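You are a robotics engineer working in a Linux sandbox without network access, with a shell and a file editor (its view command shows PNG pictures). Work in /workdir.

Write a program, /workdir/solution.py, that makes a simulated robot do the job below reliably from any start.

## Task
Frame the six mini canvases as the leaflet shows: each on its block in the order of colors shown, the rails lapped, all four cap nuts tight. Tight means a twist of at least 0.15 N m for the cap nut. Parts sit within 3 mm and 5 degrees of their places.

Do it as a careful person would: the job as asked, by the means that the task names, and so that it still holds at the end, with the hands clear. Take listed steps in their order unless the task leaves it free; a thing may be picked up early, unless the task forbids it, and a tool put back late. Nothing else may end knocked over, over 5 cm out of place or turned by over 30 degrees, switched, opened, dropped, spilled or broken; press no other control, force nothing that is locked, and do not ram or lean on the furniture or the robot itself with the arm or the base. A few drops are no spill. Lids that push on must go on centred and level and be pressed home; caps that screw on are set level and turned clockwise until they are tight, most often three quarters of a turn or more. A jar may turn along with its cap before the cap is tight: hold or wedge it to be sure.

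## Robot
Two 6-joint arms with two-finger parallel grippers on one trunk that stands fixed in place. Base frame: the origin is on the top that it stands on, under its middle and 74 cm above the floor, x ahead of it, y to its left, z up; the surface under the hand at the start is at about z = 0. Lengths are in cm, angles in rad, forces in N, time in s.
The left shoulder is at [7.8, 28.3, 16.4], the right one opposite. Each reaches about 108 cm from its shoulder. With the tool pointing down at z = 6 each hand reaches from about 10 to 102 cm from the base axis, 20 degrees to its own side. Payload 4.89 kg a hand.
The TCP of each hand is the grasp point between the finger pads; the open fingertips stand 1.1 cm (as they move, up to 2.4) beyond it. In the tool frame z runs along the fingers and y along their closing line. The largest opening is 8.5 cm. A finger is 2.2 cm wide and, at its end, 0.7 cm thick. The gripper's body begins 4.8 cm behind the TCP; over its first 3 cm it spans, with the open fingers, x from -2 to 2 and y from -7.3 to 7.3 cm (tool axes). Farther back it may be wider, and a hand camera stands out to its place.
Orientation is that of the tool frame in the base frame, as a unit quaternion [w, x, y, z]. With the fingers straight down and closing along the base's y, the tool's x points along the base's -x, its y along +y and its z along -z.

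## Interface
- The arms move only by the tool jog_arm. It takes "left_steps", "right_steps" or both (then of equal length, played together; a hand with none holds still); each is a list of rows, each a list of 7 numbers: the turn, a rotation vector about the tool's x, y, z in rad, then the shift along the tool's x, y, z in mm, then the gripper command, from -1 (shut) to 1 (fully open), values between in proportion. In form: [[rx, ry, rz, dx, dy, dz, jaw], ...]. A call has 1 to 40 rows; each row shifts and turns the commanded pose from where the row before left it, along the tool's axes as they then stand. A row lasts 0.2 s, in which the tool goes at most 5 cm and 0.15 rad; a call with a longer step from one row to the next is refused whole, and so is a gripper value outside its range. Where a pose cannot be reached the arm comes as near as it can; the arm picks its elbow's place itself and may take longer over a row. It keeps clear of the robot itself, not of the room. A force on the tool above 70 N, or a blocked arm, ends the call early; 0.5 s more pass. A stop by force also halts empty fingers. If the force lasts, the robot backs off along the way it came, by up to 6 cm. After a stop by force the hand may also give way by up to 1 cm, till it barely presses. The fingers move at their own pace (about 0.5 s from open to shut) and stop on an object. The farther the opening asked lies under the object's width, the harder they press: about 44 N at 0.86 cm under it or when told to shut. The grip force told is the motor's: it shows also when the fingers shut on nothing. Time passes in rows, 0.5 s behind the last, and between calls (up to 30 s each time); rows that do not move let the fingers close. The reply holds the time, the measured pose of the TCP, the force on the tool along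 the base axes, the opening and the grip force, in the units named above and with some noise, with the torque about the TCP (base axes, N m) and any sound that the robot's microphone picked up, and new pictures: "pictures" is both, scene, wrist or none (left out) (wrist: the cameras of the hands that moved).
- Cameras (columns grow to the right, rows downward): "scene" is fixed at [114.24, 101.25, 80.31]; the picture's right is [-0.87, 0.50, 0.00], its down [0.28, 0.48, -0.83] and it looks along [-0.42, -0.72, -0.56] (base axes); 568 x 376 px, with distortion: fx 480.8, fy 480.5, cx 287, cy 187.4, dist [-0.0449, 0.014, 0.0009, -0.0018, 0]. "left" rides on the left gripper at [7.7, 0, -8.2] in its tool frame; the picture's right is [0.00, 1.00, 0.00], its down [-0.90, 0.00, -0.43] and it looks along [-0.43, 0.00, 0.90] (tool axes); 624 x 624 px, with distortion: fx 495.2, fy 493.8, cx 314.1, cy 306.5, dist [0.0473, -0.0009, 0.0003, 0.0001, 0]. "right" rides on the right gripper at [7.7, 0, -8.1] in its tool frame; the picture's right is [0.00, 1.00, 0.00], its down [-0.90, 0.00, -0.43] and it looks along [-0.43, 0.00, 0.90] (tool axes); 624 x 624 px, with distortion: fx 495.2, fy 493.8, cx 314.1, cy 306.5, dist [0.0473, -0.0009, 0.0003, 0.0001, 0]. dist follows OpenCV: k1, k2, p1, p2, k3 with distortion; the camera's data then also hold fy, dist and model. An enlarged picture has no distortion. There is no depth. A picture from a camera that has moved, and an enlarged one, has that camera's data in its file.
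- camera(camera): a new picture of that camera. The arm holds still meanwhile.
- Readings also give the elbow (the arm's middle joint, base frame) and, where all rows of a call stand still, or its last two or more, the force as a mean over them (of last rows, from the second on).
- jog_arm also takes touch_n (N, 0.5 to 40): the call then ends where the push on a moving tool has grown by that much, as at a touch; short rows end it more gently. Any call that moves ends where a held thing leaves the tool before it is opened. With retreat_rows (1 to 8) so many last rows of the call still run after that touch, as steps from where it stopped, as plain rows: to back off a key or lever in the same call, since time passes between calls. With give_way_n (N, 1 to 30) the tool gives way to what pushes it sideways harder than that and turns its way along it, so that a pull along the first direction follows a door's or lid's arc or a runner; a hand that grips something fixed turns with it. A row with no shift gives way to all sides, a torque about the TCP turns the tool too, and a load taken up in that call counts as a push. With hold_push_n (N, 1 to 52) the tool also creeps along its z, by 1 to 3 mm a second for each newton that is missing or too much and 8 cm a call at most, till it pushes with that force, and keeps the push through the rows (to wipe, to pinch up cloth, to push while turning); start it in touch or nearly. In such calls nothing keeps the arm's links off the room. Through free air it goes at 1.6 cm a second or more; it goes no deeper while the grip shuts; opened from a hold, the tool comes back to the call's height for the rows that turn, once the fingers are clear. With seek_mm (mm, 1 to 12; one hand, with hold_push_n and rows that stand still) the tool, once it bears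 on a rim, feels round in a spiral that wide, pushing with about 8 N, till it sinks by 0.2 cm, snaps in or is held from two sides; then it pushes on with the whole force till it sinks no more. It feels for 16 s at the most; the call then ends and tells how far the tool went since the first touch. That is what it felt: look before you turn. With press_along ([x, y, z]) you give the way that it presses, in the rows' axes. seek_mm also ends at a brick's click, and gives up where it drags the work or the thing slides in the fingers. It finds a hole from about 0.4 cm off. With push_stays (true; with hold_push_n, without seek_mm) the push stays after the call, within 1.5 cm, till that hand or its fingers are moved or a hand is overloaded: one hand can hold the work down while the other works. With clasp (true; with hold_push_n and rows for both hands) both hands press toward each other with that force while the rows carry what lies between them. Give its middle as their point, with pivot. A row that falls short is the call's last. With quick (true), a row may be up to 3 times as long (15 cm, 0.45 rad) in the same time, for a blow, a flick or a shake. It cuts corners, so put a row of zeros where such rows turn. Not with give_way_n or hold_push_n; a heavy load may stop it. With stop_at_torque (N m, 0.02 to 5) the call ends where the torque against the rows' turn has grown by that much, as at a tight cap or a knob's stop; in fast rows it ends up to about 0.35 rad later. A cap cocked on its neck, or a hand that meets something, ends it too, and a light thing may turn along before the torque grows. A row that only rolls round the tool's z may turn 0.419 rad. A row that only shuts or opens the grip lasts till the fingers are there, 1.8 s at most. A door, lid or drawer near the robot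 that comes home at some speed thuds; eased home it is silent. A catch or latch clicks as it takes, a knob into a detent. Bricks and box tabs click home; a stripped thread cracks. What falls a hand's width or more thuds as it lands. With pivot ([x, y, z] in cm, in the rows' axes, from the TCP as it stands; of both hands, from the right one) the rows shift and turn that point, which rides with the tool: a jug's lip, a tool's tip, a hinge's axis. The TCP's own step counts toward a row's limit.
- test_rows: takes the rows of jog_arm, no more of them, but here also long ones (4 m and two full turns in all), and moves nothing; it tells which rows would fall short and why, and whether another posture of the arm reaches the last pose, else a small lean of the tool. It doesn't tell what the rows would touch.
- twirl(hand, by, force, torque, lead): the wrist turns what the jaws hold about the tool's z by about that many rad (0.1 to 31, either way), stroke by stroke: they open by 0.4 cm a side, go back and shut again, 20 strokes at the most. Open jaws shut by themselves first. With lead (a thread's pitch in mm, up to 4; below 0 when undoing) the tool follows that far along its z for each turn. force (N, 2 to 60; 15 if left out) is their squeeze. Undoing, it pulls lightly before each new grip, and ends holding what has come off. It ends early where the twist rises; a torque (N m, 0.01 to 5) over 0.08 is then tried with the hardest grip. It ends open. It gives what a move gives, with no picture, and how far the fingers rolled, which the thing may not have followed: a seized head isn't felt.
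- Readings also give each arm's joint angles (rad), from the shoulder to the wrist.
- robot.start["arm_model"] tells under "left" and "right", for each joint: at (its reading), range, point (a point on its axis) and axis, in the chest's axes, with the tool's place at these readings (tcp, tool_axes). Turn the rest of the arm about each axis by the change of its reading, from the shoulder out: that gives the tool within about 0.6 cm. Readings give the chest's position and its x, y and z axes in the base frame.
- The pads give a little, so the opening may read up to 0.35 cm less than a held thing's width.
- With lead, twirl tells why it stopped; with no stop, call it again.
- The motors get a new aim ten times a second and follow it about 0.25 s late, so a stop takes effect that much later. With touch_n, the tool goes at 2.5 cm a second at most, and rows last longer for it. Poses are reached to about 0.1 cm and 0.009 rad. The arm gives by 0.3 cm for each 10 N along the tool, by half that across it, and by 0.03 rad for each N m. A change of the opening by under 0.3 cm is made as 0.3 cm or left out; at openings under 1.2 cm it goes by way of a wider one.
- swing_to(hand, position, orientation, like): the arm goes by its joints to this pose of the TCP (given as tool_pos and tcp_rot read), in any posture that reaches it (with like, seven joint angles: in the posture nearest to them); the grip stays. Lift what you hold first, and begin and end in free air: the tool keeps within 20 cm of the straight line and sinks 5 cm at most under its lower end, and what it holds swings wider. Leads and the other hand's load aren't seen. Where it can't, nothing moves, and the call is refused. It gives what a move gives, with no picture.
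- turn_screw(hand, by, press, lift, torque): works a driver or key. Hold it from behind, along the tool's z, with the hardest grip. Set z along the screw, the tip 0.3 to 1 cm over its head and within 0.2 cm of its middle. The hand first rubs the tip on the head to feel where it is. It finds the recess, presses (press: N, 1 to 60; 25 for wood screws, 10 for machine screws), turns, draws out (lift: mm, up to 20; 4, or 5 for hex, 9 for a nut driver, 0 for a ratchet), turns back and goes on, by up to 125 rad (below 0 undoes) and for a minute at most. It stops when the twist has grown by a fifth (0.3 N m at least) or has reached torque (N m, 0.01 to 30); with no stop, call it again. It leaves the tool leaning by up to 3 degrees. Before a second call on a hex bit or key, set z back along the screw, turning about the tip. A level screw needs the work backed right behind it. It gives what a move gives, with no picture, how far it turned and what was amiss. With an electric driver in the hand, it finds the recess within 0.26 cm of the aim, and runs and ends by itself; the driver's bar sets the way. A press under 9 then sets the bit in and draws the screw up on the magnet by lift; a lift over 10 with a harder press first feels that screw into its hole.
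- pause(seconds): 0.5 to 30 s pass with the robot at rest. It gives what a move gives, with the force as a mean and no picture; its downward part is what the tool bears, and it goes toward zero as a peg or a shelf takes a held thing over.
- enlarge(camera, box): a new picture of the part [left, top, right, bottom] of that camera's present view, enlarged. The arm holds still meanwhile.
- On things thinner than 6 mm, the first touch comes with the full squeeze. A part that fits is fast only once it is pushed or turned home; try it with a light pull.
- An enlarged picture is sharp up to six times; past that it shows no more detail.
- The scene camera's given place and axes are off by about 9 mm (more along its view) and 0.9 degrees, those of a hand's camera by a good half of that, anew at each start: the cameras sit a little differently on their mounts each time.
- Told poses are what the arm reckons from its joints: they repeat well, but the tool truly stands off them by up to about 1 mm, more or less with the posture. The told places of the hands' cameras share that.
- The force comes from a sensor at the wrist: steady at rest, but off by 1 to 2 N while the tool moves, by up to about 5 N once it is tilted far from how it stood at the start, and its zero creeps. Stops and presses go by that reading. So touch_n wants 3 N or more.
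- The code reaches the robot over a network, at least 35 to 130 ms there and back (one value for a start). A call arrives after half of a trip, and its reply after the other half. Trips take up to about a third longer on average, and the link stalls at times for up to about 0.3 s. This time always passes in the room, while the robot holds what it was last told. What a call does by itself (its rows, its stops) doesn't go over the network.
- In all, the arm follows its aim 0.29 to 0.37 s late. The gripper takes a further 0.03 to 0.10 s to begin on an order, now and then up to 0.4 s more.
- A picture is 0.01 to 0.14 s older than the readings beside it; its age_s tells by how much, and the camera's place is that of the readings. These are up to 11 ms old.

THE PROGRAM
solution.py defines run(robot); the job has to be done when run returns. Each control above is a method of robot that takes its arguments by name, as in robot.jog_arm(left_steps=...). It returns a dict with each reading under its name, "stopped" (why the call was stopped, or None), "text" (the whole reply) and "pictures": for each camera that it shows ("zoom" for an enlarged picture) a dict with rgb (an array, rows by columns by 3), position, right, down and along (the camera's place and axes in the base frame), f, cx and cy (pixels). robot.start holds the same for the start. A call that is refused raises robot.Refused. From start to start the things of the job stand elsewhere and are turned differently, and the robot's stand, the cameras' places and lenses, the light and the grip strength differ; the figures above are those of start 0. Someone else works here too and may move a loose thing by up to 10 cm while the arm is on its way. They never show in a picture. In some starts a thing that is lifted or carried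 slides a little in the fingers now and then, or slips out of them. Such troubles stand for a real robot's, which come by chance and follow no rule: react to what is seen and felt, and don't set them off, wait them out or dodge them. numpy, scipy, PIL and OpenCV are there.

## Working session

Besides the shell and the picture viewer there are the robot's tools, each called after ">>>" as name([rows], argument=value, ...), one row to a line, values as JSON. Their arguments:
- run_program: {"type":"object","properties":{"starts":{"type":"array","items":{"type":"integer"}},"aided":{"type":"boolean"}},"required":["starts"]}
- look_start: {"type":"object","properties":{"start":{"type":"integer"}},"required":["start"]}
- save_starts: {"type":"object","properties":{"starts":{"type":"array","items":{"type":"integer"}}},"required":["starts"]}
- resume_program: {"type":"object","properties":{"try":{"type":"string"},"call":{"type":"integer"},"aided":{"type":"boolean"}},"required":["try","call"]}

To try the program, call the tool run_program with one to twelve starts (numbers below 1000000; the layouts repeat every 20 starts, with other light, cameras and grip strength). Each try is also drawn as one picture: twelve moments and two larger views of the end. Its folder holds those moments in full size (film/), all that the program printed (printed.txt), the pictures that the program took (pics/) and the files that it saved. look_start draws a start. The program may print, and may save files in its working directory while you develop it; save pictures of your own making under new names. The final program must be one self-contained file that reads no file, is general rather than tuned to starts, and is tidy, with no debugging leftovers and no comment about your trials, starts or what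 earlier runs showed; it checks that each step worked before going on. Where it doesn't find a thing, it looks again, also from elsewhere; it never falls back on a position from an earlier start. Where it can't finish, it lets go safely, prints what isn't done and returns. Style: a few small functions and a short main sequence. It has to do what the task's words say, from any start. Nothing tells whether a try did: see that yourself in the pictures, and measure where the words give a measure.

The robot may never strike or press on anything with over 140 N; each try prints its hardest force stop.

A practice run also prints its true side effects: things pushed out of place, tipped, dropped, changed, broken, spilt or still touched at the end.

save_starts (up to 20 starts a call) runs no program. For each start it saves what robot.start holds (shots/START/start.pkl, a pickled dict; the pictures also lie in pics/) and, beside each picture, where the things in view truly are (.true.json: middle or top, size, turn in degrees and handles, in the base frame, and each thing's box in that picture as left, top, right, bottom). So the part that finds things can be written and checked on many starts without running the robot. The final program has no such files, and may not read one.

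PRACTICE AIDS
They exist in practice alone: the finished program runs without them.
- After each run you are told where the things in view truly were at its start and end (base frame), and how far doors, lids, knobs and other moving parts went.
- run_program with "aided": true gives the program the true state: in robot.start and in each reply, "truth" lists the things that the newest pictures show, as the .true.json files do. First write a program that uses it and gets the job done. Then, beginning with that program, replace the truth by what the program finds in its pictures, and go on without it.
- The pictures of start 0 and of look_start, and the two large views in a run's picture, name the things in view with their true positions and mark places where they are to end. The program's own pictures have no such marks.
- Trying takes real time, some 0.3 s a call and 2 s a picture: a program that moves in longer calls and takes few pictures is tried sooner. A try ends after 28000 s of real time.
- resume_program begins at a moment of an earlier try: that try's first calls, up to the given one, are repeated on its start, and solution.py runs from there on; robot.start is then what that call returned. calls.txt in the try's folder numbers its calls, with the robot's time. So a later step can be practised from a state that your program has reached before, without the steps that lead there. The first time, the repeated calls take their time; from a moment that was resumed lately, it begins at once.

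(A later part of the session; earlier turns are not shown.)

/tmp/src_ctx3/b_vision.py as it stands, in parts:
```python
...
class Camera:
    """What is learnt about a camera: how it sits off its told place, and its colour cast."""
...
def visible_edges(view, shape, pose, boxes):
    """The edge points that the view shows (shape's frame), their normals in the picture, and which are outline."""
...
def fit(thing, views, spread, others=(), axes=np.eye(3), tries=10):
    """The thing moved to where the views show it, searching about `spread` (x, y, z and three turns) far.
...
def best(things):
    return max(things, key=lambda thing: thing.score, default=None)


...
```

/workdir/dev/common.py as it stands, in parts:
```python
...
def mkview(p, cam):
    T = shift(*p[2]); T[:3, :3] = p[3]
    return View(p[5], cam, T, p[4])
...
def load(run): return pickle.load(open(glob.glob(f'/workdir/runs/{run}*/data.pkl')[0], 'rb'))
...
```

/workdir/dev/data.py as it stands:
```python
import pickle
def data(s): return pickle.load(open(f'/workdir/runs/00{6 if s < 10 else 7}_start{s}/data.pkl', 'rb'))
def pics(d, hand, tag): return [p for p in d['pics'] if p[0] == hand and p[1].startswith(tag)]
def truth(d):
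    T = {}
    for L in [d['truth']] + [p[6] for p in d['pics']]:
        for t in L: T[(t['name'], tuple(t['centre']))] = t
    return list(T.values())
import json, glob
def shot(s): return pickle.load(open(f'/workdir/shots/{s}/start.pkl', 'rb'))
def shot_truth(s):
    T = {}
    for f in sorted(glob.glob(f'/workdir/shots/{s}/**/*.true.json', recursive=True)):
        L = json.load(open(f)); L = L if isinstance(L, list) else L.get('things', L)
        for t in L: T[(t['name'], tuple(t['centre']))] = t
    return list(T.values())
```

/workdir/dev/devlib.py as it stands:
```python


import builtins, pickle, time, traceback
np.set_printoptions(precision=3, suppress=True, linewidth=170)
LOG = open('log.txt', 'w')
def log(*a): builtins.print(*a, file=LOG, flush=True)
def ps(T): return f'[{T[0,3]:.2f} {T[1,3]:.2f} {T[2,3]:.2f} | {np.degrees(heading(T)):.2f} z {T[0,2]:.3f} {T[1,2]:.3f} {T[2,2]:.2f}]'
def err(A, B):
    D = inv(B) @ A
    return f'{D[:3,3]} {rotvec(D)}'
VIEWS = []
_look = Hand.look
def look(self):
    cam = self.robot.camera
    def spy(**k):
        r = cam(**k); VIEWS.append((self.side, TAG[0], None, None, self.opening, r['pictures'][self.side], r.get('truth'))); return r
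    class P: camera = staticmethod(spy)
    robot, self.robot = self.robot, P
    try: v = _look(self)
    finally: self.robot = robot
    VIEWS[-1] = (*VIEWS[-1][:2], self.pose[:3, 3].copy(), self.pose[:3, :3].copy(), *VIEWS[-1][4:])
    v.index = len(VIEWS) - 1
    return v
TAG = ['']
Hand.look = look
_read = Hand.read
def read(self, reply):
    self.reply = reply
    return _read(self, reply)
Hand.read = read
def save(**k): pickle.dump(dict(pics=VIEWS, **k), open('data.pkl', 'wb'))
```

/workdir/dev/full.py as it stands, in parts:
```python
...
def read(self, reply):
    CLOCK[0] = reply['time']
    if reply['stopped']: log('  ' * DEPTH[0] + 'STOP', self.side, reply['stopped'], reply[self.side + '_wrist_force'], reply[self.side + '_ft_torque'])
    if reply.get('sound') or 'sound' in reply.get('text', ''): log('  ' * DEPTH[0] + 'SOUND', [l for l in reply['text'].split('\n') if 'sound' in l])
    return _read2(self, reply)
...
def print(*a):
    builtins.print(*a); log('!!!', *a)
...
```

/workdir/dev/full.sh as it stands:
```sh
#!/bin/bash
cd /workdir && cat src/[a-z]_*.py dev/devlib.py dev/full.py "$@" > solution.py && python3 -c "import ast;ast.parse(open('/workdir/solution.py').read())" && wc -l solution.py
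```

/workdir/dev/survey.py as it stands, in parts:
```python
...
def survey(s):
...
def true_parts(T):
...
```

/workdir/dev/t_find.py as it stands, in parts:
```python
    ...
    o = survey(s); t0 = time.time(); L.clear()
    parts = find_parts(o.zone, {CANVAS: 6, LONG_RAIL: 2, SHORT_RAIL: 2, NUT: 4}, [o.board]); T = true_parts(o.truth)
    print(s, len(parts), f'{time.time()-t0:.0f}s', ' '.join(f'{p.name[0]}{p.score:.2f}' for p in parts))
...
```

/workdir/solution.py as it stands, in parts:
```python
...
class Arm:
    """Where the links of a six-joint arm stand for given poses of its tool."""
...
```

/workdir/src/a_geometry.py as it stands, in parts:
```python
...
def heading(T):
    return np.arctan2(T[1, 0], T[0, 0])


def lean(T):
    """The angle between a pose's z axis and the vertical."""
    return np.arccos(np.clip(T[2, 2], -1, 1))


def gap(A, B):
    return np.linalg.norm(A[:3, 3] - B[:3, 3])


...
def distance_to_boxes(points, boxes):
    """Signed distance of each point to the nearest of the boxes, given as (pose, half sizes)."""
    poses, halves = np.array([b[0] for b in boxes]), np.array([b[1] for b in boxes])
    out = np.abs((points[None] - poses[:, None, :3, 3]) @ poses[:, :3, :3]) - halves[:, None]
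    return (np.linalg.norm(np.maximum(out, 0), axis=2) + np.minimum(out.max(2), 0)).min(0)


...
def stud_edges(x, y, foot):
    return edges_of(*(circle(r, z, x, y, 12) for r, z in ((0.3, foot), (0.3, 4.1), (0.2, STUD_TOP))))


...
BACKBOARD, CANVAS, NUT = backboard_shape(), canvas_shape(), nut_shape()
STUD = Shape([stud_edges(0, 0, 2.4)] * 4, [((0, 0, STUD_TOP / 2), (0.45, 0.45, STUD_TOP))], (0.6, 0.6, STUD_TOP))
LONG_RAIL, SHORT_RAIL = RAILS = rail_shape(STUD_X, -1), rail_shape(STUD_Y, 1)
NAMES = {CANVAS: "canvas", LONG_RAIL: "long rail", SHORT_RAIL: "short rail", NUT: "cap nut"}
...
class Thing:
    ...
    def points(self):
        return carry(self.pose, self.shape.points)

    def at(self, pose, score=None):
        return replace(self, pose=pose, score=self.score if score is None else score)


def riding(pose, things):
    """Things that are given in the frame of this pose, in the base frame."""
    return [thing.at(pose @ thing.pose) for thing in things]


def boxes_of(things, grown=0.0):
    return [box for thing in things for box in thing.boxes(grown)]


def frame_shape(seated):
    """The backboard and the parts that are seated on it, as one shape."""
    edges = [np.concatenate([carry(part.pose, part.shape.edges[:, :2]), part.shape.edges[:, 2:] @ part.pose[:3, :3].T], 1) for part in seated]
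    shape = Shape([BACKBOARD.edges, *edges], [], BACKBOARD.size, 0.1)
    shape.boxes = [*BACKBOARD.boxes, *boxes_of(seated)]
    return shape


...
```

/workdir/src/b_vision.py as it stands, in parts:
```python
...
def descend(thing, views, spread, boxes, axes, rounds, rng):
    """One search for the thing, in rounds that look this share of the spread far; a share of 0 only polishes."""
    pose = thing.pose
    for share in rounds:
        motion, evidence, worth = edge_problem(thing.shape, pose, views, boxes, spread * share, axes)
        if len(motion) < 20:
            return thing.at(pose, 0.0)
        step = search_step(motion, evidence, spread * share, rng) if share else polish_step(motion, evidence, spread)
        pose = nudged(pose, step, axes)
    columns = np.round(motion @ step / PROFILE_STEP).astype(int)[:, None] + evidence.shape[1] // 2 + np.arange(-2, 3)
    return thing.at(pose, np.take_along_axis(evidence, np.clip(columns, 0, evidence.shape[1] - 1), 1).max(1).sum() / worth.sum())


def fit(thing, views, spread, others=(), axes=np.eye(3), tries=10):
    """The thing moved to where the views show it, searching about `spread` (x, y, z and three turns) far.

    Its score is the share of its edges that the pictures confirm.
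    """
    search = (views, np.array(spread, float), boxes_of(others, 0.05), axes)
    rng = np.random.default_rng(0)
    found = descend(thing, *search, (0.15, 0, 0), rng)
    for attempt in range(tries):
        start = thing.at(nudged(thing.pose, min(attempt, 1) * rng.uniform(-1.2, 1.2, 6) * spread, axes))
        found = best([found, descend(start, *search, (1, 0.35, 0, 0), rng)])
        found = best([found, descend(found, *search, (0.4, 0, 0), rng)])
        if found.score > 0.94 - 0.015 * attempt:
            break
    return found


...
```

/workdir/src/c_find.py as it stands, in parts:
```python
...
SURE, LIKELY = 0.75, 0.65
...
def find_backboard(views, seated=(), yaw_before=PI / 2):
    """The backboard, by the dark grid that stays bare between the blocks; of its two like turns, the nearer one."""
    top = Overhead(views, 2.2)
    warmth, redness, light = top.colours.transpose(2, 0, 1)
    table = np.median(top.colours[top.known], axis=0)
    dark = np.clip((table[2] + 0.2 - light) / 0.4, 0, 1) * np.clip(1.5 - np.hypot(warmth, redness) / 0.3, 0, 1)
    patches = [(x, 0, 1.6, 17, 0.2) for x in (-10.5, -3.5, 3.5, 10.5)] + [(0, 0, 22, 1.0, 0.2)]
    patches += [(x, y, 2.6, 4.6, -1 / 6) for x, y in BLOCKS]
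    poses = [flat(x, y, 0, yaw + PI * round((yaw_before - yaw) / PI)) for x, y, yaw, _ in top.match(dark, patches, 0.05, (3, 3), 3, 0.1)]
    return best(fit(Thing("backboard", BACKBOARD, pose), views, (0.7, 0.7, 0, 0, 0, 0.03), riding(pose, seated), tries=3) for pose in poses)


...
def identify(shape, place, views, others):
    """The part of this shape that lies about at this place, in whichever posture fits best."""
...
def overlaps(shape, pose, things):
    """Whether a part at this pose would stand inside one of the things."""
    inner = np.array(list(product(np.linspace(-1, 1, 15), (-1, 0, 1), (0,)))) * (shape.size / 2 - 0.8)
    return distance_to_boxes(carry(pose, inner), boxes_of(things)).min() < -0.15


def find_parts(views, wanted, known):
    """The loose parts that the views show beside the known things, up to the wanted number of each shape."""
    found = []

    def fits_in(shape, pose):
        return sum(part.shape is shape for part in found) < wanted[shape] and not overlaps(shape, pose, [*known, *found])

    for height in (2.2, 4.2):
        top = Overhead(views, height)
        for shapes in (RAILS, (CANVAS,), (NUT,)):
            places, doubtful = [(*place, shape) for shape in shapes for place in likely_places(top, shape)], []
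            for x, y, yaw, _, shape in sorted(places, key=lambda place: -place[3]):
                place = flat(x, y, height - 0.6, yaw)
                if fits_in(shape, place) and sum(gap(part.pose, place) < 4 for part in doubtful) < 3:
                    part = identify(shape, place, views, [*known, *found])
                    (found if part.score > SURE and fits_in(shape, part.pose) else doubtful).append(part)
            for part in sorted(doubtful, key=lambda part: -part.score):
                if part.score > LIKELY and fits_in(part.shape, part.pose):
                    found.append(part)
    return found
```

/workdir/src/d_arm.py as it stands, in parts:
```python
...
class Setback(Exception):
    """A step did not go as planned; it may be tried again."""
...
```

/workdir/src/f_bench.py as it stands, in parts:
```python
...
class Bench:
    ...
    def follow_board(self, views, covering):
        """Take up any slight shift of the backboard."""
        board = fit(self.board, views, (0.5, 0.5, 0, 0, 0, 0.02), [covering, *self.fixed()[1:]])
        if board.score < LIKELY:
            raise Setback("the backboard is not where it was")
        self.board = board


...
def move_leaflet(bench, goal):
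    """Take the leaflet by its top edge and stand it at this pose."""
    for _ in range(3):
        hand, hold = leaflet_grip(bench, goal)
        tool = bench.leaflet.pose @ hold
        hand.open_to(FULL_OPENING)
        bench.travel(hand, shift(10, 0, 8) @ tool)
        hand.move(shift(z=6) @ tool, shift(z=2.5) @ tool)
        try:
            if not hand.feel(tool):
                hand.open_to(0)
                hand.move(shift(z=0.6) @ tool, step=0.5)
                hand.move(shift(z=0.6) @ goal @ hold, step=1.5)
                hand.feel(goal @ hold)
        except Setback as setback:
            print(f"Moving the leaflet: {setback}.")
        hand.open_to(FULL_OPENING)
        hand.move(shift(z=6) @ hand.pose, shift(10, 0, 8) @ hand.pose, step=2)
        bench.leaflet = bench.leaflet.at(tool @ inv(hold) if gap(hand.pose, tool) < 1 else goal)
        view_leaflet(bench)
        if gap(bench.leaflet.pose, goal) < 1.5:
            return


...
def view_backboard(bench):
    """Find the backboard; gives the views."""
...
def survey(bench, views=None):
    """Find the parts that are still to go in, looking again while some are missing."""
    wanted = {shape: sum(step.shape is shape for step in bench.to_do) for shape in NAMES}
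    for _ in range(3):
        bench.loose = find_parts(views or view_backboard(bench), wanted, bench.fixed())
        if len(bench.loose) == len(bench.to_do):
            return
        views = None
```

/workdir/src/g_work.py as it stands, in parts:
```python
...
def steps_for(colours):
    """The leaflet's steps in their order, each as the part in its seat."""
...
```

```bash
cd /workdir && cat > dev/sub.py <<'EOF'
def sub(f, a, b):
    f = '/workdir/src/' + [n for n in __import__('os').listdir('/workdir/src') if n.startswith(f)][0]
    s = open(f).read(); assert s.count(a) == 1, (f, a, s.count(a)); open(f, 'w').write(s.replace(a, b))
EOF
cd dev && python3 - <<'EOF'
from sub import sub
sub('f', '''        """Take up any slight shift of the backboard."""
        board = fit(self.board, views, (0.5, 0.5, 0, 0, 0, 0.02), [covering, *self.fixed()[1:]])
        if board.score < LIKELY:
            raise Setback("the backboard is not where it was")
        self.board = board
''', '''        """Take up any slight shift of the backboard: by the whole frame first, then by its own edges."""
        frame = fit(Thing("frame", frame_shape(self.seated), self.board.pose), views, (0.5, 0.5, 0, 0, 0, 0.02), [covering], tries=3)
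        if frame.score < 0.55:
            raise Setback("the backboard is not where it was")
        others = [covering, *riding(frame.pose, self.seated)]
        self.board = fit(self.board.at(frame.pose), views, (0.08, 0.08, 0, 0, 0, 0.003), others, tries=0)
''')
sub('c', '''    return best(fit(Thing("backboard", BACKBOARD, pose), views, (0.7, 0.7, 0, 0, 0, 0.03), riding(pose, seated), tries=3) for pose in poses)
''', '''    frame = best(fit(Thing("backboard", frame_shape(seated), pose), views, (0.7, 0.7, 0, 0, 0, 0.03), tries=3) for pose in poses)
    return frame and replace(frame, shape=BACKBOARD)
''')
sub('c', '''def find_parts(views, wanted, known):
    """The loose parts that the views show beside the known things, up to the wanted number of each shape."""
    found = []

    def fits_in(shape, pose):
        return sum(part.shape is shape for part in found) < wanted[shape] and not overlaps(shape, pose, [*known, *found])
''', '''def find_parts(views, seats, known):
    """The loose parts that the views show beside the known things, as many as there are seats; one may be in the first."""
    found = [part for part in [identify(seats[0].shape, seats[0].pose, views, known)] if part.score > SURE]

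    def fits_in(shape, pose):
        missing = sum(seat.shape is shape for seat in seats) - sum(part.shape is shape for part in found)
        return missing > 0 and not overlaps(shape, pose, [*known, *found])

    def credible(part, least):
        sunk = -distance_to_boxes(part.points(), boxes_of([*known, *found])).min()
        return part.score > least and sunk < 0.3 and fits_in(part.shape, part.pose)
''')
sub('c', "(found if part.score > SURE and fits_in(shape, part.pose) else doubtful)", "(found if credible(part, SURE) else doubtful)")
sub('c', "if part.score > LIKELY and fits_in(part.shape, part.pose):", "if credible(part, LIKELY):")
sub('f', '''    wanted = {shape: sum(step.shape is shape for step in bench.to_do) for shape in NAMES}
    for _ in range(3):
        bench.loose = find_parts(views or view_backboard(bench), wanted, bench.fixed())
''', '''    for _ in range(3):
        views = views or view_backboard(bench)
        bench.loose = find_parts(views, riding(bench.board.pose, bench.to_do), bench.fixed())
''')
EOF
sed -i 's/find_parts(o.zone, {CANVAS: 6, LONG_RAIL: 2, SHORT_RAIL: 2, NUT: 4}, \[o.board\])/find_parts(o.zone, riding(o.board.pose, steps_for([None] * 6)), [o.board])/' t_plan2.py; cat t_find.py
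cat > t_re.py <<'EOF'
from common import *
def ps(T): return f'[{T[0,3]:.2f} {T[1,3]:.2f} {T[2,3]:.2f}|{np.degrees(heading(T)):.0f} {T[2,2]:.2f}]'
d = load('020_start34'); cams = {}
for h, (o, c) in d['cams'].items(): cams[h] = Camera(); cams[h].offset, cams[h].cast = o, c
steps = steps_for([None] * 6)
for a in (85, 102, 119):
    views = [mkview(p, cams[p[0]]) for p in d['pics'][a:a + 12]]; t0 = time.time()
    b = find_backboard(views, steps[:11], 0.1); print(ps(b.pose), b.score)
    fixed = [b, *riding(b.pose, steps[:11])]
    print([(ps(p.pose), round(p.score, 2)) for p in find_parts(views, riding(b.pose, steps[11:]), fixed)], time.time() - t0)
    print([round(identify(NUT, s.pose, views, fixed).score, 2) for s in riding(b.pose, steps[12:])])
EOF
python3 t_re.py
```

```text
from survey import *
import common
def ps(T): return f'[{T[0,3]:.2f} {T[1,3]:.2f} {T[2,3]:.2f} | {np.degrees(heading(T)):.0f} z {T[0,2]:.2f} {T[1,2]:.2f} {T[2,2]:.2f}]'
L = []

for s in map(int, sys.argv[1:]):
    o = survey(s); t0 = time.time(); L.clear()
    parts = find_parts(o.zone, {CANVAS: 6, LONG_RAIL: 2, SHORT_RAIL: 2, NUT: 4}, [o.board]); T = true_parts(o.truth)
    print(s, len(parts), f'{time.time()-t0:.0f}s', ' '.join(f'{p.name[0]}{p.score:.2f}' for p in parts))
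    for h, p, m, ov in L:
        t = min((t for t in T if t.shape is p.shape), key=lambda t: gap(t.pose, p.pose))
        if p not in parts or gap(t.pose, p.pose) > 0.3 or (t.score and abs(t.score - np.degrees(lean(p.pose))) > 4) or (not t.score and lean(p.pose) > .06): print('   ', 'ACC' if p in parts else 'rej', h, p.name, f'{p.score:.2f} m {m:.2f}', ov, ps(p.pose), f'gap {gap(t.pose, p.pose):.2f} tilt {t.score} {np.degrees(lean(p.pose)):.0f}')
[54.64 0.02 -0.00|7 1.00] 0.761375631817879
[('[40.92 8.75 4.85|0 1.00]', np.float64(0.84)), ('[61.95 19.33 1.55|0 1.00]', np.float64(0.92)), ('[66.66 19.73 1.54|0 1.00]', np.float64(0.93))] 19.930700302124023
[np.float64(0.85), np.float64(0.93)]
[54.62 0.02 -0.00|7 1.00] 0.7832759381218222
[('[40.90 8.76 4.06|0 1.00]', np.float64(0.89)), ('[61.94 19.26 1.56|0 1.00]', np.float64(0.95)), ('[66.65 19.74 1.54|0 1.00]', np.float64(0.95))] 19.68031907081604
[np.float64(0.89), np.float64(0.89)]
[54.64 0.05 0.00|7 1.00] 0.7873534546851948
[('[40.92 8.75 4.08|0 1.00]', np.float64(0.89)), ('[62.00 19.29 1.58|0 1.00]', np.float64(0.94)), ('[66.64 19.74 1.59|0 1.00]', np.float64(0.94))] 21.890944242477417
[np.float64(0.96), np.float64(0.95)]
```

```bash
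cd /workdir/dev && python3 - <<'EOF'
from sub import sub
sub('b', '''    return thing.at(pose, np.take_along_axis(evidence, np.clip(columns, 0, evidence.shape[1] - 1), 1).max(1).sum() / worth.sum())
''', '''    confirmed = np.take_along_axis(evidence, np.clip(columns, 0, evidence.shape[1] - 1), 1).max(1).sum() / worth.sum()
    if_uncovered = sum(len(visible_edges(view, thing.shape, pose, [])[0]) for view in views)
    return thing.at(pose, confirmed * len(motion) / max(len(motion), 0.75 * if_uncovered))
''')
sub('b', "Its score is the share of its edges that the pictures confirm.", "Its score is the share of its edges that the pictures confirm, and less if the others cover much of it.")
sub('a', "[stud_edges(0, 0, 2.4)] * 4", "[stud_edges(0, 0, 3.4)] * 4")
EOF
sed -i 's/print(\[round(identify(NUT, s.pose, views, fixed).score, 2) for s in riding(b.pose, steps\[12:\])\])/print([(ps(p.pose), round(p.score, 2)) for s in riding(b.pose, steps[12:]) for p in [identify(NUT, s.pose, views, fixed)]])/' t_re.py; python3 t_re.py
```

```text
[54.64 0.02 -0.00|7 1.00] 0.761375631817879
[('[40.92 8.75 4.85|0 1.00]', np.float64(0.84)), ('[61.95 19.33 1.55|0 1.00]', np.float64(0.92)), ('[66.66 19.73 1.54|0 1.00]', np.float64(0.93))] 18.871404886245728
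[('[67.28 -8.73 4.56|3 -0.43]', np.float64(0.69)), ('[65.34 11.17 3.65|92 -0.01]', np.float64(0.6))]
[54.62 0.02 -0.00|7 1.00] 0.7832759381218222
[('[40.90 8.76 4.06|0 1.00]', np.float64(0.89)), ('[61.94 19.26 1.56|0 1.00]', np.float64(0.95)), ('[66.65 19.74 1.54|0 1.00]', np.float64(0.95))] 18.80227494239807
[('[67.80 -9.26 4.14|95 -0.00]', np.float64(0.64)), ('[65.24 11.78 4.14|6 0.35]', np.float64(0.66))]
[54.64 0.05 0.00|7 1.00] 0.7873534546851948
[('[40.92 8.75 4.08|0 1.00]', np.float64(0.89)), ('[62.00 19.29 1.58|0 1.00]', np.float64(0.94)), ('[66.64 19.74 1.59|0 1.00]', np.float64(0.94))] 21.33636474609375
[('[67.87 -8.57 3.95|100 0.30]', np.float64(0.63)), ('[65.67 11.10 4.11|97 -0.00]', np.float64(0.62))]
```

```bash
cd /workdir/dev && cat > t_find.py <<'EOF'
from survey import *
def ps(T): return f'[{T[0,3]:.2f} {T[1,3]:.2f} {T[2,3]:.2f} | {np.degrees(heading(T)):.0f} z {T[0,2]:.2f} {T[1,2]:.2f} {T[2,2]:.2f}]'
for s in map(int, sys.argv[1:]):
    o = survey(s); t0 = time.time()
    offs = {h: (c.offset, c.cast) for h, c in o.cam.items()}
    for c in o.cam.values(): c.offset, c.cast = np.eye(4), np.zeros(2)
    b = find_backboard(o.zone)
    for h, c in o.cam.items(): c.offset, c.cast = offs[h]
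    parts = find_parts(o.zone, riding(o.board.pose, steps_for([None] * 6)), [o.board]); T = true_parts(o.truth)
    print(s, f'board {b.score:.2f} {gap(b.pose, o.board.pose):.1f}', len(parts), f'{time.time()-t0:.0f}s', ' '.join(f'{p.name[0]}{p.score * 100:.0f}' for p in parts), flush=True)
    for p in parts:
        t = min((t for t in T if t.shape is p.shape), key=lambda t: gap(t.pose, p.pose))
        if gap(t.pose, p.pose) > 0.3 or abs(t.score - np.degrees(lean(p.pose))) > 6: print('   ', p.name, f'{p.score:.2f}', ps(p.pose), f'gap {gap(t.pose, p.pose):.2f} tilt {t.score} {np.degrees(lean(p.pose)):.0f}')
EOF
(OMP_NUM_THREADS=1 nohup python3 t_find.py $(seq 20 39) > /tmp/find.log 2>&1 &) ; cd .. && dev/full.sh
```

```text
1524 solution.py
```

>>> run_program(starts=[20,23,24,36])

```text
start 20: the program ran to its end; ended at 1347 s after 475 calls; force stops 0; side effects: none; picture: runs/021_start20/film.png
truly, at the start (base frame, cm): frame backboard middle [56.8, 1.0, 2.2], turned -174.0 degrees; long rail middle [59.2, -36.6, 1.9], turned -176.0 degrees; short rail middle [59.8, -30.7, 1.9], turned -176.0 degrees; long rail middle [58.4, -25.0, 1.9], turned -176.0 degrees; short rail middle [59.0, -19.2, 1.9], turned -176.0 degrees; purple mini canvas middle [49.5, 31.0, 1.5], turned 90.0 degrees; pink mini canvas middle [58.4, 41.4, 1.5], turned 8.0 degrees; orange mini canvas middle [49.5, 22.5, 1.5], turned 90.0 degrees; yellow mini canvas middle [57.9, 22.3, 1.5], turned -157.0 degrees; teal mini canvas middle [49.5, 39.5, 1.5], turned 90.0 degrees; blue mini canvas middle [57.6, 31.5, 1.5], turned 3.0 degrees; cap nut middle [69.5, 22.3, 1.6], turned 90.0 degrees; cap nut middle [65.8, 28.3, 1.6], turned 125.0 degrees; cap nut middle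 [71.0, 30.1, 1.6], turned 101.0 degrees; cap nut middle [74.9, 38.8, 1.0], turned 91.0 degrees; parts board middle [57.5, 31.0, 0.5], turned 90.0 degrees
truly, at the end (base frame, cm): frame backboard middle [56.7, 1.1, 2.2], turned -174.0 degrees; long rail middle [57.8, -9.1, 2.4], turned -174.0 degrees; short rail middle [69.3, 2.5, 2.4], turned -84.0 degrees; long rail middle [55.7, 11.4, 2.4], turned -174.0 degrees; short rail middle [44.1, -0.2, 2.4], turned -85.0 degrees; purple mini canvas middle [49.3, 4.6, 2.6], turned 6.0 degrees; pink mini canvas middle [56.3, 5.3, 2.6], turned 6.0 degrees; orange mini canvas middle [63.2, 6.0, 2.6], turned 6.0 degrees; yellow mini canvas middle [50.1, -3.7, 2.6], turned -174.0 degrees; teal mini canvas middle [57.1, -3.1, 2.6], turned 6.0 degrees; blue mini canvas middle [64.1, -2.3, 2.6], turned 6.0 degrees; cap nut middle [70.2, -7.7, 4.1], turned 43.0 degrees; cap nut middle [45.2, -10.3, 4.1], turned 60.0 degrees; cap nut middle [43.1, 10.0, 4.1], turned 73.0 degrees; cap nut middle [68.1, 12.6, 4.1], turned 40.0 degrees; paint-stained t-shirt middle [34.0, -53.5, 5.4], its own corners (two of the hem, then the upper outer ends) [[31.9, -62.9, 0.2], [32.3, -59.2, 0.1], [41.8, -63.4, 2.1], [35.6, -63.0, 0.2]], the middle of its top edge [33.9, -48.6, 9.9], 12% lying open

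start 23: the program ran to its end; ended at 1085 s after 432 calls; force stops 0; side effects: none; picture: runs/021_start23/film.png
truly, at the start (base frame, cm): frame backboard middle [47.6, 3.5, 2.2], turned 90.0 degrees; long rail middle [48.8, -39.4, 1.9], turned -9.0 degrees; short rail middle [54.1, -32.3, 1.9], turned 177.0 degrees; long rail middle [53.5, -26.5, 1.9], turned 177.0 degrees; short rail middle [54.8, -15.1, 1.1], turned -5.0 degrees; purple mini canvas middle [44.5, 31.0, 1.5], turned 90.0 degrees; pink mini canvas middle [55.5, 39.5, 1.5], turned 90.0 degrees; orange mini canvas middle [46.4, 23.4, 1.5], turned 90.0 degrees; yellow mini canvas middle [55.5, 22.5, 1.5], turned 90.0 degrees; teal mini canvas middle [44.5, 39.5, 1.5], turned 90.0 degrees; blue mini canvas middle [55.5, 31.0, 1.5], turned 90.0 degrees; cap nut middle [64.5, 22.3, 1.6], turned 90.0 degrees; cap nut middle [70.0, 21.9, 1.0], turned -93.0 degrees; cap nut middle [66.4, 36.4, 1.6], turned 143.0 degrees; cap nut middle [63.6, 26.2, 1.6], turned 68.0 degrees; parts board middle [52.5, 31.0, 0.5], turned 90.0 degrees
truly, at the end (base frame, cm): frame backboard middle [47.4, 3.6, 2.2], turned 90.0 degrees; long rail middle [37.1, 3.7, 2.4], turned 90.0 degrees; short rail middle [47.4, 16.3, 2.5], turned -180.0 degrees; long rail middle [57.7, 3.6, 2.4], turned -90.0 degrees; short rail middle [47.5, -9.0, 2.4], turned -1.0 degrees; purple mini canvas middle [43.3, -3.4, 2.6], turned 90.0 degrees; pink mini canvas middle [43.3, 3.6, 2.6], turned 90.0 degrees; orange mini canvas middle [43.2, 10.6, 2.6], turned 90.0 degrees; yellow mini canvas middle [51.6, -3.4, 2.6], turned 90.0 degrees; teal mini canvas middle [51.6, 3.7, 2.6], turned 90.0 degrees; blue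 mini canvas middle [51.6, 10.7, 2.6], turned 90.0 degrees; cap nut middle [37.2, -9.0, 4.1], turned 51.0 degrees; cap nut middle [42.8, 30.9, 1.6], turned -162.0 degrees; cap nut middle [57.6, -9.0, 4.1], turned 74.0 degrees; cap nut middle [57.6, 16.2, 4.1], turned 28.0 degrees; parts board middle [52.5, 31.0, 0.5], turned 90.0 degrees
At the cap nut 4: the left hand did not get there: None.
At the cap nut 4: the left hand did not get there: None.
At the cap nut 4: the left hand did not get there: None.
At the cap nut 4: the left hand did not get there: None.
At the cap nut 4: the left hand did not get there: None.
At the cap nut 4: the left hand did not get there: None.
Stopped: the cap nut 4 could not be put in. Not done: cap nut 4.
Could not tidy up: the left hand did not get there: None.

start 24: the program ran to its end; ended at 1423 s after 532 calls; force stops 0; side effects: none; picture: runs/021_start24/film.png
truly, at the start (base frame, cm): frame backboard middle [50.2, 0.1, 2.2], turned 92.0 degrees; long rail middle [49.7, -37.2, 1.9], turned 179.0 degrees; short rail middle [46.5, -33.5, 1.9], turned 180.0 degrees; long rail middle [50.0, -25.6, 1.9], turned 179.0 degrees; short rail middle [51.1, -19.8, 1.9], turned 179.0 degrees; purple mini canvas middle [47.2, 31.4, 1.5], turned 172.0 degrees; pink mini canvas middle [54.7, 40.7, 1.5], turned -53.0 degrees; orange mini canvas middle [50.6, 20.5, 1.5], turned 26.0 degrees; yellow mini canvas middle [61.3, 23.1, 1.5], turned 74.0 degrees; teal mini canvas middle [44.5, 39.5, 1.5], turned 90.0 degrees; blue mini canvas middle [55.5, 31.0, 1.5], turned 90.0 degrees; cap nut middle [69.8, 34.8, 1.0], turned 99.0 degrees; cap nut middle [65.5, 29.6, 1.6], turned -80.0 degrees; cap nut middle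 [67.4, 39.2, 1.6], turned -51.0 degrees; cap nut middle [62.3, 40.5, 1.6], turned 35.0 degrees; parts board middle [49.9, -28.5, 0.5], turned 89.0 degrees
truly, at the end (base frame, cm): frame backboard middle [49.9, 0.1, 2.2], turned 92.0 degrees; long rail middle [60.2, 0.5, 2.4], turned -88.0 degrees; short rail middle [49.5, 12.8, 2.4], turned -178.0 degrees; long rail middle [39.7, -0.1, 2.4], turned -88.0 degrees; short rail middle [50.4, -12.5, 2.4], turned -179.0 degrees; purple mini canvas middle [46.0, -7.0, 2.6], turned 92.0 degrees; pink mini canvas middle [45.7, 0.0, 2.6], turned -88.0 degrees; orange mini canvas middle [45.6, 7.0, 2.6], turned 92.0 degrees; yellow mini canvas middle [54.4, -6.7, 2.6], turned 92.0 degrees; teal mini canvas middle [54.1, 0.3, 2.6], turned 92.0 degrees; blue mini canvas middle [53.9, 7.2, 2.6], turned 92.0 degrees; cap nut middle [39.3, 12.4, 4.1], turned 99.0 degrees; cap nut middle [40.2, -12.8, 4.1], turned -119.0 degrees; cap nut middle [59.7, 13.0, 4.1], turned -105.0 degrees; cap nut middle [60.6, -12.1, 4.1], turned -28.0 degrees; paint-stained t-shirt middle [29.0, -53.5, 5.4], its own corners (two of the hem, then the upper outer ends) [[26.9, -62.9, 0.2], [27.3, -59.2, 0.1], [36.8, -63.4, 2.1], [30.6, -63.0, 0.2]], the middle of its top edge [28.9, -48.6, 9.9], 12% lying open
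At the long rail 1: the right hand did not get there: stopped in row 5 (right hand): the held thing left the tool; the commanded pose is now the measured one.

start 36: the program ran to its end; ended at 1360 s after 460 calls; force stops 0; side effects: none; picture: runs/021_start36/film.png
truly, at the start (base frame, cm): frame backboard middle [49.0, -0.4, 2.2], turned -83.0 degrees; long rail middle [50.5, -39.6, 1.9], turned 171.0 degrees; short rail middle [52.4, -34.0, 1.9], turned 171.0 degrees; long rail middle [52.3, -28.1, 1.9], turned 171.0 degrees; short rail middle [54.2, -22.5, 1.9], turned 171.0 degrees; purple mini canvas middle [44.5, 31.0, 1.5], turned 90.0 degrees; pink mini canvas middle [64.9, 37.1, 1.5], turned 47.0 degrees; orange mini canvas middle [44.5, 22.5, 1.5], turned 90.0 degrees; yellow mini canvas middle [54.5, 18.5, 1.4], turned -90.0 degrees; teal mini canvas middle [47.2, 40.6, 1.5], turned -99.0 degrees; blue mini canvas middle [55.5, 31.0, 1.5], turned 90.0 degrees; cap nut middle [61.0, 22.9, 1.6], turned -113.0 degrees; cap nut middle [60.4, 17.1, 1.0], turned -5.0 degrees; cap nut middle [70.0, 30.9, 1.0], turned -83.0 degrees; cap nut middle [57.1, 25.0, 1.6], turned 163.0 degrees; parts board middle [52.5, 31.0, 0.5], turned 90.0 degrees
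truly, at the end (base frame, cm): frame backboard middle [48.6, -0.3, 2.2], turned -84.0 degrees; long rail middle [38.4, -1.4, 2.4], turned -83.0 degrees; short rail middle [47.2, 12.3, 2.4], turned -174.0 degrees; long rail middle [58.9, 0.9, 2.4], turned -84.0 degrees; short rail middle [50.1, -12.8, 2.4], turned -174.0 degrees; purple mini canvas middle [45.3, -7.8, 2.6], turned 96.0 degrees; pink mini canvas middle [44.5, -0.8, 2.6], turned 97.0 degrees; orange mini canvas middle [43.7, 6.1, 2.6], turned 97.0 degrees; yellow mini canvas middle [53.6, -6.8, 2.6], turned -83.0 degrees; teal mini canvas middle [52.8, 0.2, 2.6], turned -84.0 degrees; blue mini canvas middle [52.1, 7.1, 2.6], turned 97.0 degrees; cap nut middle [39.9, -14.0, 4.1], turned -150.0 degrees; cap nut middle [37.1, 11.0, 4.1], turned 133.0 degrees; cap nut middle [57.3, 13.4, 4.1], turned -68.0 degrees; cap nut middle [60.2, -11.7, 4.1], turned 121.0 degrees; paint-stained t-shirt middle [29.0, -53.5, 5.4], its own corners (two of the hem, then the upper outer ends) [[26.9, -62.9, 0.2], [27.3, -59.2, 0.1], [36.8, -63.4, 2.1], [30.6, -63.0, 0.2]], the middle of its top edge [28.9, -48.6, 9.9], 12% lying open
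```

```bash
cd /workdir && cat /tmp/find.log && cat > dev/lg <<'EOF'
#!/bin/bash
# usage: lg RUN_start [from-pattern] [lines]
awk -v p="$2" '$0 ~ p {f=1} f' /workdir/runs/$1/log.txt | sed -e 's/the force on the tool changed by as much as was asked; the commanded pose now lies on the row.s line, as far along as the tool got/touch/' -e 's/ z -\?0\.00[0-9] -\?0\.00[0-9] / z/g' -e "s/{'left_mean force.*'fingers rolled'/rolled/" -e 's/} time:.*//' -e 's/(<[^>]*> (v/(v/' | cut -c1-${4:-200} | head -${3:-60}
EOF
chmod +x dev/lg; dev/lg 021_start23 "cap nut 4" 50; tail -qn1 runs/021*/log.txt
```

```text
20 board 0.50 0.6 14 39s l86 s83 s84 l84 c88 c87 c89 c82 c88 c87 c94 c93 c93 c88
21 board 0.68 0.5 14 49s s78 l83 s85 l81 c88 c87 c86 c78 c88 c87 c93 c94 c93 c89
22 board 0.43 0.5 14 43s l81 s82 s84 l86 c87 c87 c84 c77 c86 c83 c93 c94 c93 c87
23 board 0.45 0.5 14 83s s81 l89 s87 l87 c89 c88 c92 c82 c87 c88 c94 c95 c95 c92
24 board 0.52 0.4 14 41s s82 l83 s83 l82 c88 c87 c88 c84 c84 c85 c93 c94 c91 c93
25 board 0.70 0.4 14 50s s78 l84 s83 l85 c84 c86 c87 c77 c83 c84 c94 c94 c88 c90
26 board 0.52 0.4 14 37s l78 l81 s83 s85 c85 c92 c89 c83 c85 c85 c94 c94 c93 c92
    canvas 0.92 [44.95 45.54 1.23 | 136 z -0.00 0.00 1.00] gap 0.31 tilt 0 0
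27 board 0.64 0.6 14 39s l85 l85 s85 s84 c79 c84 c91 c75 c83 c87 c93 c93 c93 c93
28 board 0.59 0.1 14 30s s90 l87 s84 l84 c90 c92 c86 c81 c87 c84 c94 c94 c95 c92
29 board 0.64 0.1 14 47s l83 l87 s83 s86 c80 c83 c83 c81 c86 c72 c92 c92 c92 c86
30 board 0.74 0.3 14 41s l85 s80 s89 l88 c87 c84 c86 c87 c88 c75 c93 c94 c94 c90
31 board 0.61 0.4 14 38s s81 l83 s84 l84 c84 c88 c83 c81 c84 c82 c91 c90 c91 c89
32 board 0.64 0.5 14 53s l86 l86 s86 s84 c84 c81 c83 c75 c72 c70 c90 c84 c85 c91
33 board 0.61 0.6 14 36s l86 l84 s86 s86 c82 c85 c81 c80 c85 c90 c94 c94 c93 c94
34 board 0.51 0.7 14 23s l87 s80 s83 l84 c88 c87 c88 c76 c84 c83 c94 c92 c93 c94
    cap nut 0.92 [66.80 19.78 1.36 | 0 z 0.00 0.00 1.00] gap 0.36 tilt 0 0
35 board 0.48 0.7 14 36s l86 l88 s82 s91 c86 c87 c88 c83 c88 c85 c94 c93 c92 c92
36 board 0.77 0.2 14 39s s81 l87 l85 s86 c87 c87 c89 c85 c90 c84 c94 c94 c88 c92
37 board 0.53 0.7 14 44s l82 s84 l85 s86 c87 c89 c91 c83 c89 c89 c93 c87 c95 c91
    cap nut 0.91 [66.84 18.18 0.92 | -93 z -0.03 -0.58 0.81] gap 0.38 tilt 33 35
38 board 0.51 0.5 14 35s l80 l83 s81 s84 c83 c89 c86 c81 c83 c83 c93 c92 c93 c93
39 board 0.65 0.8 14 31s s89 l88 s87 l88 c90 c88 c87 c83 c85 c85 c94 c93 c90 c94
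1049s > install (<cap nut 4 [12.60 10.20 4.10 | 0.00 z1.00] 0.00>)
  best_move () = None
  1049s > rearrange ()
    best_move () = (<grip left c1.0 o3.2 <cap nut [70.04 21.99 0.96 | -2.01 z 0.999 -0.035 0.00] 0.91> hold [-1.87 0.00 0.78 | 180.00 z 0.924 0.000 -0.38]> [44.52 31.05 2.04 | -0.18 z 0.559 -0.002 0.8
    open 3.20 -> 3.12 F 0.2
    locate (v94 v95)) = <cap nut [70.04 21.95 0.98 | 177.72 z 0.999 -0.040 -0.00] 0.89>
    settle 5s [ 0.025  0.021 -0.048] [ 0.004  0.002 -0.002]
    feel False [70.79 21.90 2.89 | 177.96 z -0.380 0.019 -0.92] off [-0.029 -0.017  0.032] F [0.3, -0.1, -0.1] w 3.12
    1062s > lift ()
      open 1.20 -> 2.08 F 34.3
    1064s > set_down ()
      feel False [43.41 30.96 6.21 | 179.75 z 0.558 0.005 -0.83] off [ 0.048 -0.06   2.879] F [-0.7, 0.0, -0.1] w 2.08
      open 2.60 -> 2.60 F 0.0
!!! At the cap nut 4: the left hand did not get there: None.
  1073s > empty_hands ()
    open 2.60 -> 2.60 F 0.0
!!! At the cap nut 4: the left hand did not get there: None.
  1075s > empty_hands ()
    open 2.60 -> 2.60 F 0.1
!!! At the cap nut 4: the left hand did not get there: None.
  1077s > empty_hands ()
    open 2.60 -> 2.60 F 0.0
!!! At the cap nut 4: the left hand did not get there: None.
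  1079s > empty_hands ()
    open 2.60 -> 2.60 F 0.1
!!! At the cap nut 4: the left hand did not get there: None.
  1081s > empty_hands ()
    open 2.60 -> 2.60 F 0.2
!!! At the cap nut 4: the left hand did not get there: None.
!!! Stopped: the cap nut 4 could not be put in. Not done: cap nut 4.
1083s > tidy_up ()
  1083s > empty_hands ()
    open 2.60 -> 2.60 F 0.1
!!! Could not tidy up: the left hand did not get there: None.
END 1084s cpu 71s views 96 to do 1 board <backboard [47.49 3.70 0.00 | 90.26 z1.00] 0.00>
END 1347s cpu 85s views 102 to do 0 board <backboard [56.74 1.15 0.00 | 6.08 z -0.000 -0.000 1.00] 0.00>
END 1084s cpu 71s views 96 to do 1 board <backboard [47.49 3.70 0.00 | 90.26 z 0.000 -0.000 1.00] 0.00>
END 1423s cpu 189s views 127 to do 0 board <backboard [50.08 0.25 0.00 | 91.68 z -0.000 -0.000 1.00] 0.15>
END 1360s cpu 81s views 103 to do 0 board <backboard [48.74 -0.43 -0.00 | 96.53 z -0.000 0.000 1.00] 0.13>
```

```bash
cd /workdir && grep -l test_rows dev/* runs/*/solution.py | head; grep -h -i "fall short\|fell short\|falls short" runs/*/log.txt runs/*/printed.txt | cut -c1-600 | sort | uniq | head -8; tail -32 runs/021_start23/calls.txt | head -12 | cut -c1-300; python3 - <<'EOF'
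import sys; sys.path.insert(0,'dev')
from common import *
st = shot(3)
for s in ('left','right'):
    a = Arm(st['arm_model'][s], st['chest position']); print(vars(a))
print({k: v for k, v in st.items() if k not in ('pictures', 'arm_model', 'text')})
EOF
```

```text
401 1048.0 s jog_arm
402 1048.0 s camera
403 1049.2 s jog_arm
404 1049.3 s camera
405 1051.1 s jog_arm
406 1053.1 s jog_arm
407 1053.2 s camera
408 1054.3 s jog_arm
409 1054.4 s camera
410 1056.4 s jog_arm
411 1058.0 s jog_arm
412 1059.5 s jog_arm
{'base': array([ 6.02, 42.  , 16.41]), 'offsets': array([-13.8  ,  -0.704,  -0.704, -13.401]), 'upper': np.float64(42.497299610956034), 'fore': np.float64(39.202483584784076), 'hand': np.float64(24.211197000000002), 'link': np.float64(9.996955987846201)}
{'base': array([  6.02, -42.  ,  16.41]), 'offsets': array([13.802,  0.699,  0.7  , 13.405]), 'upper': np.float64(42.502242547956), 'fore': np.float64(39.19637599792589), 'hand': np.float64(24.199146999999996), 'link': np.float64(10.006082431337198)}
{'stopped': None, 'time': 0.0, 'left_tool_pos': [66.76, 43.72, 27.92], 'left_tcp_rot': [0.0, 0.0, 1.0, 0.0], 'left_wrist_force': [0.0, 0.0, 0.0], 'left_ft_torque': [0.0, 0.0, 0.0], 'left_gripper_width': 8.52, 'left_gripper_force': 0.2, 'left_joint angles': [-0.25, 0.25, 0.0, 1.463, 1.71, 1.571, -0.25], 'left_elbow': [16.31, 43.9, 57.6], 'right_tool_pos': [55.88, -4.49, 30.47], 'right_tcp_rot': [0.0, -0.001, 1.0, 0.001], 'right_wrist_force': [0.0, 0.0, 0.0], 'right_ft_torque': [0.0, 0.0, 0.0], 'right_gripper_width': 8.52, 'right_gripper_force': 0.1, 'right_joint angles': [0.428, 0.281, 0.0, 1.354, 1.637, 1.571, 0.426], 'right_elbow': [16.51, -36.5, 57.22], 'chest position': [0.02, 0.0, 16.41], 'chest axes': [[1.0, 0.0004, 0.0], [-0.0004, 1.0, 0.0], [0.0, 0.0, 1.0]]}
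```

```bash
cd /workdir && dev/lg 021_start24 "long rail 1" 48 170; grep -h -A14 "> move_leaflet" runs/021_start20/log.txt runs/021_start24/log.txt | cut -c1-170 | grep -v "open\|locate\|settle" | head -40
```

```text
288s > install (<long rail 1 [0.00 10.20 2.40 | 0.00 z1.00] 0.00>)
  best_move () = (<grip right c0.4 o3.3 <long rail [50.07 -25.60 1.89 | 178.77 z1.00] 0.83> hold [6.60 -0.00 2.42 | -0.00 z-1.00]> [40.09 -0.29 2.40 | -88.10 z1.00])
  open 3.30 -> 3.29 F 0.0
  locate (v55 v56)) = <long rail [50.13 -25.59 1.94 | 178.68 z1.00] 0.83>
  settle 4s [ 0.02  -0.024 -0.005] [ 0.     0.004 -0.007]
  feel False [43.56 -25.45 4.31 | 178.51 z-1.00] off [ 0.03  -0.014 -0.055] F [0.3, 0.3, -0.1] w 3.29
  305s > lift ()
    open 1.30 -> 2.21 F 22.0
  307s > lower ()
    STOP right stopped in row 5 (right hand): the held thing left the tool; the commanded pose is now the measured one [-0.2, -0.3, 0.0] [0.01, -0.05, 0.0]
!!! At the long rail 1: the right hand did not get there: stopped in row 5 (right hand): the held thing left the tool; the commanded pose is now the measured one.
  309s > empty_hands ()
    open 1.27 -> 1.27 F 0.1
  312s > survey ()
    find_backboard () = <backboard [50.36 0.04 -0.00 | 91.98 z1.00] 0.86>
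    find_parts () = (<long rail [49.81 -37.21 1.98 | 178.81 z1.00] 0.79> <long rail [44.23 -33.53 1.97 | -0.40 z-1.00] 0.85> <cap nut [62.44 40.51 1.58 | 0.00 z1.00] 0.93
    find_backboard () = <backboard [50.37 0.05 -0.00 | 91.97 z1.00] 0.84>
    find_parts () = (<short rail [46.57 -33.55 1.90 | 179.62 z1.00] 0.84> <long rail [49.81 -37.22 1.88 | 178.81 z1.00] 0.80> <long rail [51.26 -24.63 3.16 | 30.06 z -0.0
  best_move () = (<grip right c0.6 o3.3 <long rail [51.26 -24.63 3.16 | 30.06 z -0.019 -0.154 0.99] 0.81> hold [-6.60 0.00 2.42 | 180.00 z-1.00]> [40.17 -0.30 2.40 | 91.9
  open 3.30 -> 3.24 F 0.1
  locate (v81 v82)) = <long rail [51.30 -24.61 3.36 | 29.89 z -0.019 -0.154 0.99] 0.87>
  settle 2s [-0.003  0.032  0.039] [ 0.005 -0.002  0.006]
  feel False [45.54 -28.25 5.16 | -150.08 z 0.014 0.155 -0.99] off [-0.021  0.007  0.029] F [-0.8, -0.3, -0.5] w 3.24
  436s > lift ()
    open 1.30 -> 2.21 F 22.6
  439s > lower ()
    fit (v83)) = <long rail [43.71 -0.30 7.08 | 92.38 z1.00] 0.86>
    fit (v83)) = <frame [50.33 0.05 -0.00 | 92.18 z1.00] 0.84>
    fit (v83)) = <backboard [50.31 0.04 -0.00 | 92.14 z1.00] 0.29>
    settle 6s [-0.011  0.039 -0.045] [ 0.001  0.    -0.007]
    feel False [40.29 -6.82 6.22 | -87.73 z-1.00] off [ 0.07  -0.06   0.055] F [0.2, 0.4, -0.8] w 2.21
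    STOP right stopped in row 5 (right hand): touch [0.7, 0.4, 0.9] [-0.15, 0.01, -0.12]
    feel True [40.16 -6.79 4.91 | -87.57 z-1.00] off [0.03  0.    0.495] F [0.7, 0.4, 0.9] w 2.21
  lower  = [40.11 -0.34 2.40 | 92.14 z1.00]
  open 2.70 -> 2.71 F 0.2
  457s > check ()
    fit (v84 v85)) = <frame [50.34 0.10 -0.00 | 92.15 z1.00] 0.80>
    fit (v84 v85)) = <backboard [50.28 0.09 0.00 | 92.12 z1.00] 0.19>
    locate (v84 v85)) = <long rail 1 [40.03 -0.28 2.43 | 91.97 z1.00] 0.94>
459s > install (<long rail 2 [0.00 -10.20 2.40 | 0.00 z1.00] 0.00>)
  best_move () = (<grip right c3.2 o2.7 <long rail [49.81 -37.22 1.88 | 178.81 z1.00] 0.80> hold [6.60 -0.00 2.92 | -0.00 z-1.00]> [60.47 0.47 2.40 | -87.88 z1.00])
  open 2.70 -> 2.71 F 0.2
  locate (v86 v87)) = <long rail [49.86 -37.16 1.86 | 178.75 z1.00] 0.83>
  settle 6s [ 0.039 -0.036 -0.033] [0.002 0.002 0.   ]
  feel False [43.21 -37.02 4.76 | 178.74 z-1.00] off [-0.051 -0.006 -0.023] F [-0.2, 0.1, 0.0] w 2.71
  473s > lift ()
    open 1.30 -> 2.21 F 20.5
  476s > lower ()
  452s > move_leaflet ([26.34 2.21 13.42 | 95.73 z 0.862 0.086 0.50])
    feel False [19.54 -1.33 25.97 | 100.89 z 0.487 0.092 -0.87] off [-0.017  0.024  0.064] F [-0.1, -0.4, 2.1] w 8.53
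    STOP left stopped in row 2 (left hand): the force on the tool changed by as much as was asked; the commanded pose now lies on the row's line, as far along as the tool
    feel True [19.39 -2.49 26.05 | 95.98 z 0.501 0.053 -0.86] off [-0.006  0.017  0.144] F [-0.1, -0.5, -0.5] w 0.29
    find_leaflet () = <leaflet [26.13 2.20 13.42 | 95.96 z 0.861 0.090 0.50] 0.98>
  feel False [65.78 28.20 3.58 | -179.54 z 0.004 0.004 -1.00] off [-0.041 -0.072 -0.102] F [0.1, 0.0, 1.3] w 3.2
  506s > lift ()
  509s > lower ()
    fit (<cap nut [47.62 -12.42 7.66 | -39.00 z 0.004 0.001 1.00] 0.00> (v78)) = <cap nut [47.58 -12.51 7.59 | -39.19 z 0.005 0.002 1.00] 0.95>
    fit (<frame [56.79 1.02 0.00 | 6.38 z -0.000 -0.000 1.00] 0.00> (v78)) = <frame [56.70 1.14 0.00 | 7.19 z -0.000 -0.000 1.00] 0.65>
--
  878s > move_leaflet ([24.56 -3.58 13.42 | 101.46 z 0.849 0.172 0.50])
    feel False [18.83 1.48 25.82 | 95.74 z 0.493 0.047 -0.87] off [ 0.044  0.047 -0.086] F [0.5, 0.0, 2.3] w 8.53
    feel False [17.33 -5.04 25.92 | 101.75 z 0.496 0.102 -0.86] off [0.005 0.009 0.014] F [0.9, -0.5, -0.5] w 0.29
    find_leaflet () = <leaflet [24.39 -3.53 13.42 | 101.77 z 0.848 0.177 0.50] 0.98>
  feel False [69.45 22.23 3.67 | -180.00 z -0.006 0.002 -1.00] off [-0.063 -0.043 -0.012] F [-0.1, -0.5, 0.9] w 3.17
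  923s > lift ()
  927s > lower ()
    fit (<cap nut [72.97 -9.16 7.59 | -24.13 z -0.005 0.002 1.00] 0.00> (v89)) = <cap nut [72.93 -9.19 7.52 | -24.16 z -0.004 0.004 1.00] 0.96>
    fit (<frame [56.77 1.03 0.00 | 5.80 z -0.000 -0.000 1.00] 0.00> (v89)) = <frame [56.73 1.14 0.00 | 5.92 z -0.000 -0.000 1.00] 0.72>
    fit (<backboard [56.73 1.14 0.00 | 5.92 z -0.000 -0.000 1.00] 0.12> (v89)) = <backboard [56.69 1.09 0.00 | 5.80 z -0.000 -0.000 1.00] 0.48>
--
  1312s > move_leaflet ([26.05 3.96 13.42 | 100.85 z 0.851 0.163 0.50])
    feel False [17.20 -5.10 25.87 | 101.60 z 0.487 0.095 -0.87] off [ 0.03  -0.067 -0.036] F [0.1, -0.2, 2.8] w 8.53
    feel False [18.81 2.56 25.94 | 100.90 z 0.493 0.094 -0.86] off [ 0.006 -0.014  0.034] F [-0.1, -0.2, 0.9] w 0.29
    find_leaflet () = <leaflet [25.85 4.03 13.42 | 101.04 z 0.850 0.166 0.50] 0.99>
END 1347s cpu 85s views 102 to do 0 board <backboard [56.74 1.15 0.00 | 6.08 z -0.000 -0.000 1.00] 0.00>
--
  934s > move_leaflet ([26.35 2.00 13.42 | 90.00 z 0.866 -0.000 0.50])
    feel False [20.27 5.94 25.96 | -89.72 z 0.503 0.004 -0.86] off [ 0.066 -0.032  0.054] F [-1.8, -1.1, -1.1] w 8.47
    feel False [19.01 -1.95 25.91 | -89.98 z 0.509 0.001 -0.86] off [0.04  0.05  0.004] F [-1.6, -0.8, -2.3] w 0.29
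    find_leaflet () = <leaflet [26.40 2.02 13.42 | 89.81 z 0.866 -0.003 0.50] 0.97>
  feel False [67.46 39.17 3.65 | -165.18 z 0.000 0.000 -1.00] off [-0.008 -0.029  0.007] F [0.3, -0.6, 1.3] w 3.17
  977s > lift ()
  979s > lower ()
    fit (<cap nut [63.20 12.09 7.46 | -28.83 z -0.004 -0.001 1.00] 0.00> (v114)) = <cap nut [63.23 12.06 7.39 | -28.96 z -0.007 -0.003 1.00] 0.96>
    fit (<frame [50.23 0.10 0.00 | 90.95 z -0.000 -0.000 1.00] 0.00> (v114)) = <frame [50.28 0.09 0.00 | 91.63 z -0.000 -0.000 1.00] 0.80>
    fit (<backboard [50.28 0.09 0.00 | 91.63 z -0.000 -0.000 1.00] 0.00> (v114)) = <backboard [50.27 0.07 0.00 | 91.55 z -0.000 -0.000 1.00] 0.21>
--
  1391s > move_leaflet ([27.57 9.99 13.42 | 90.16 z 0.866 0.002 0.50])
```

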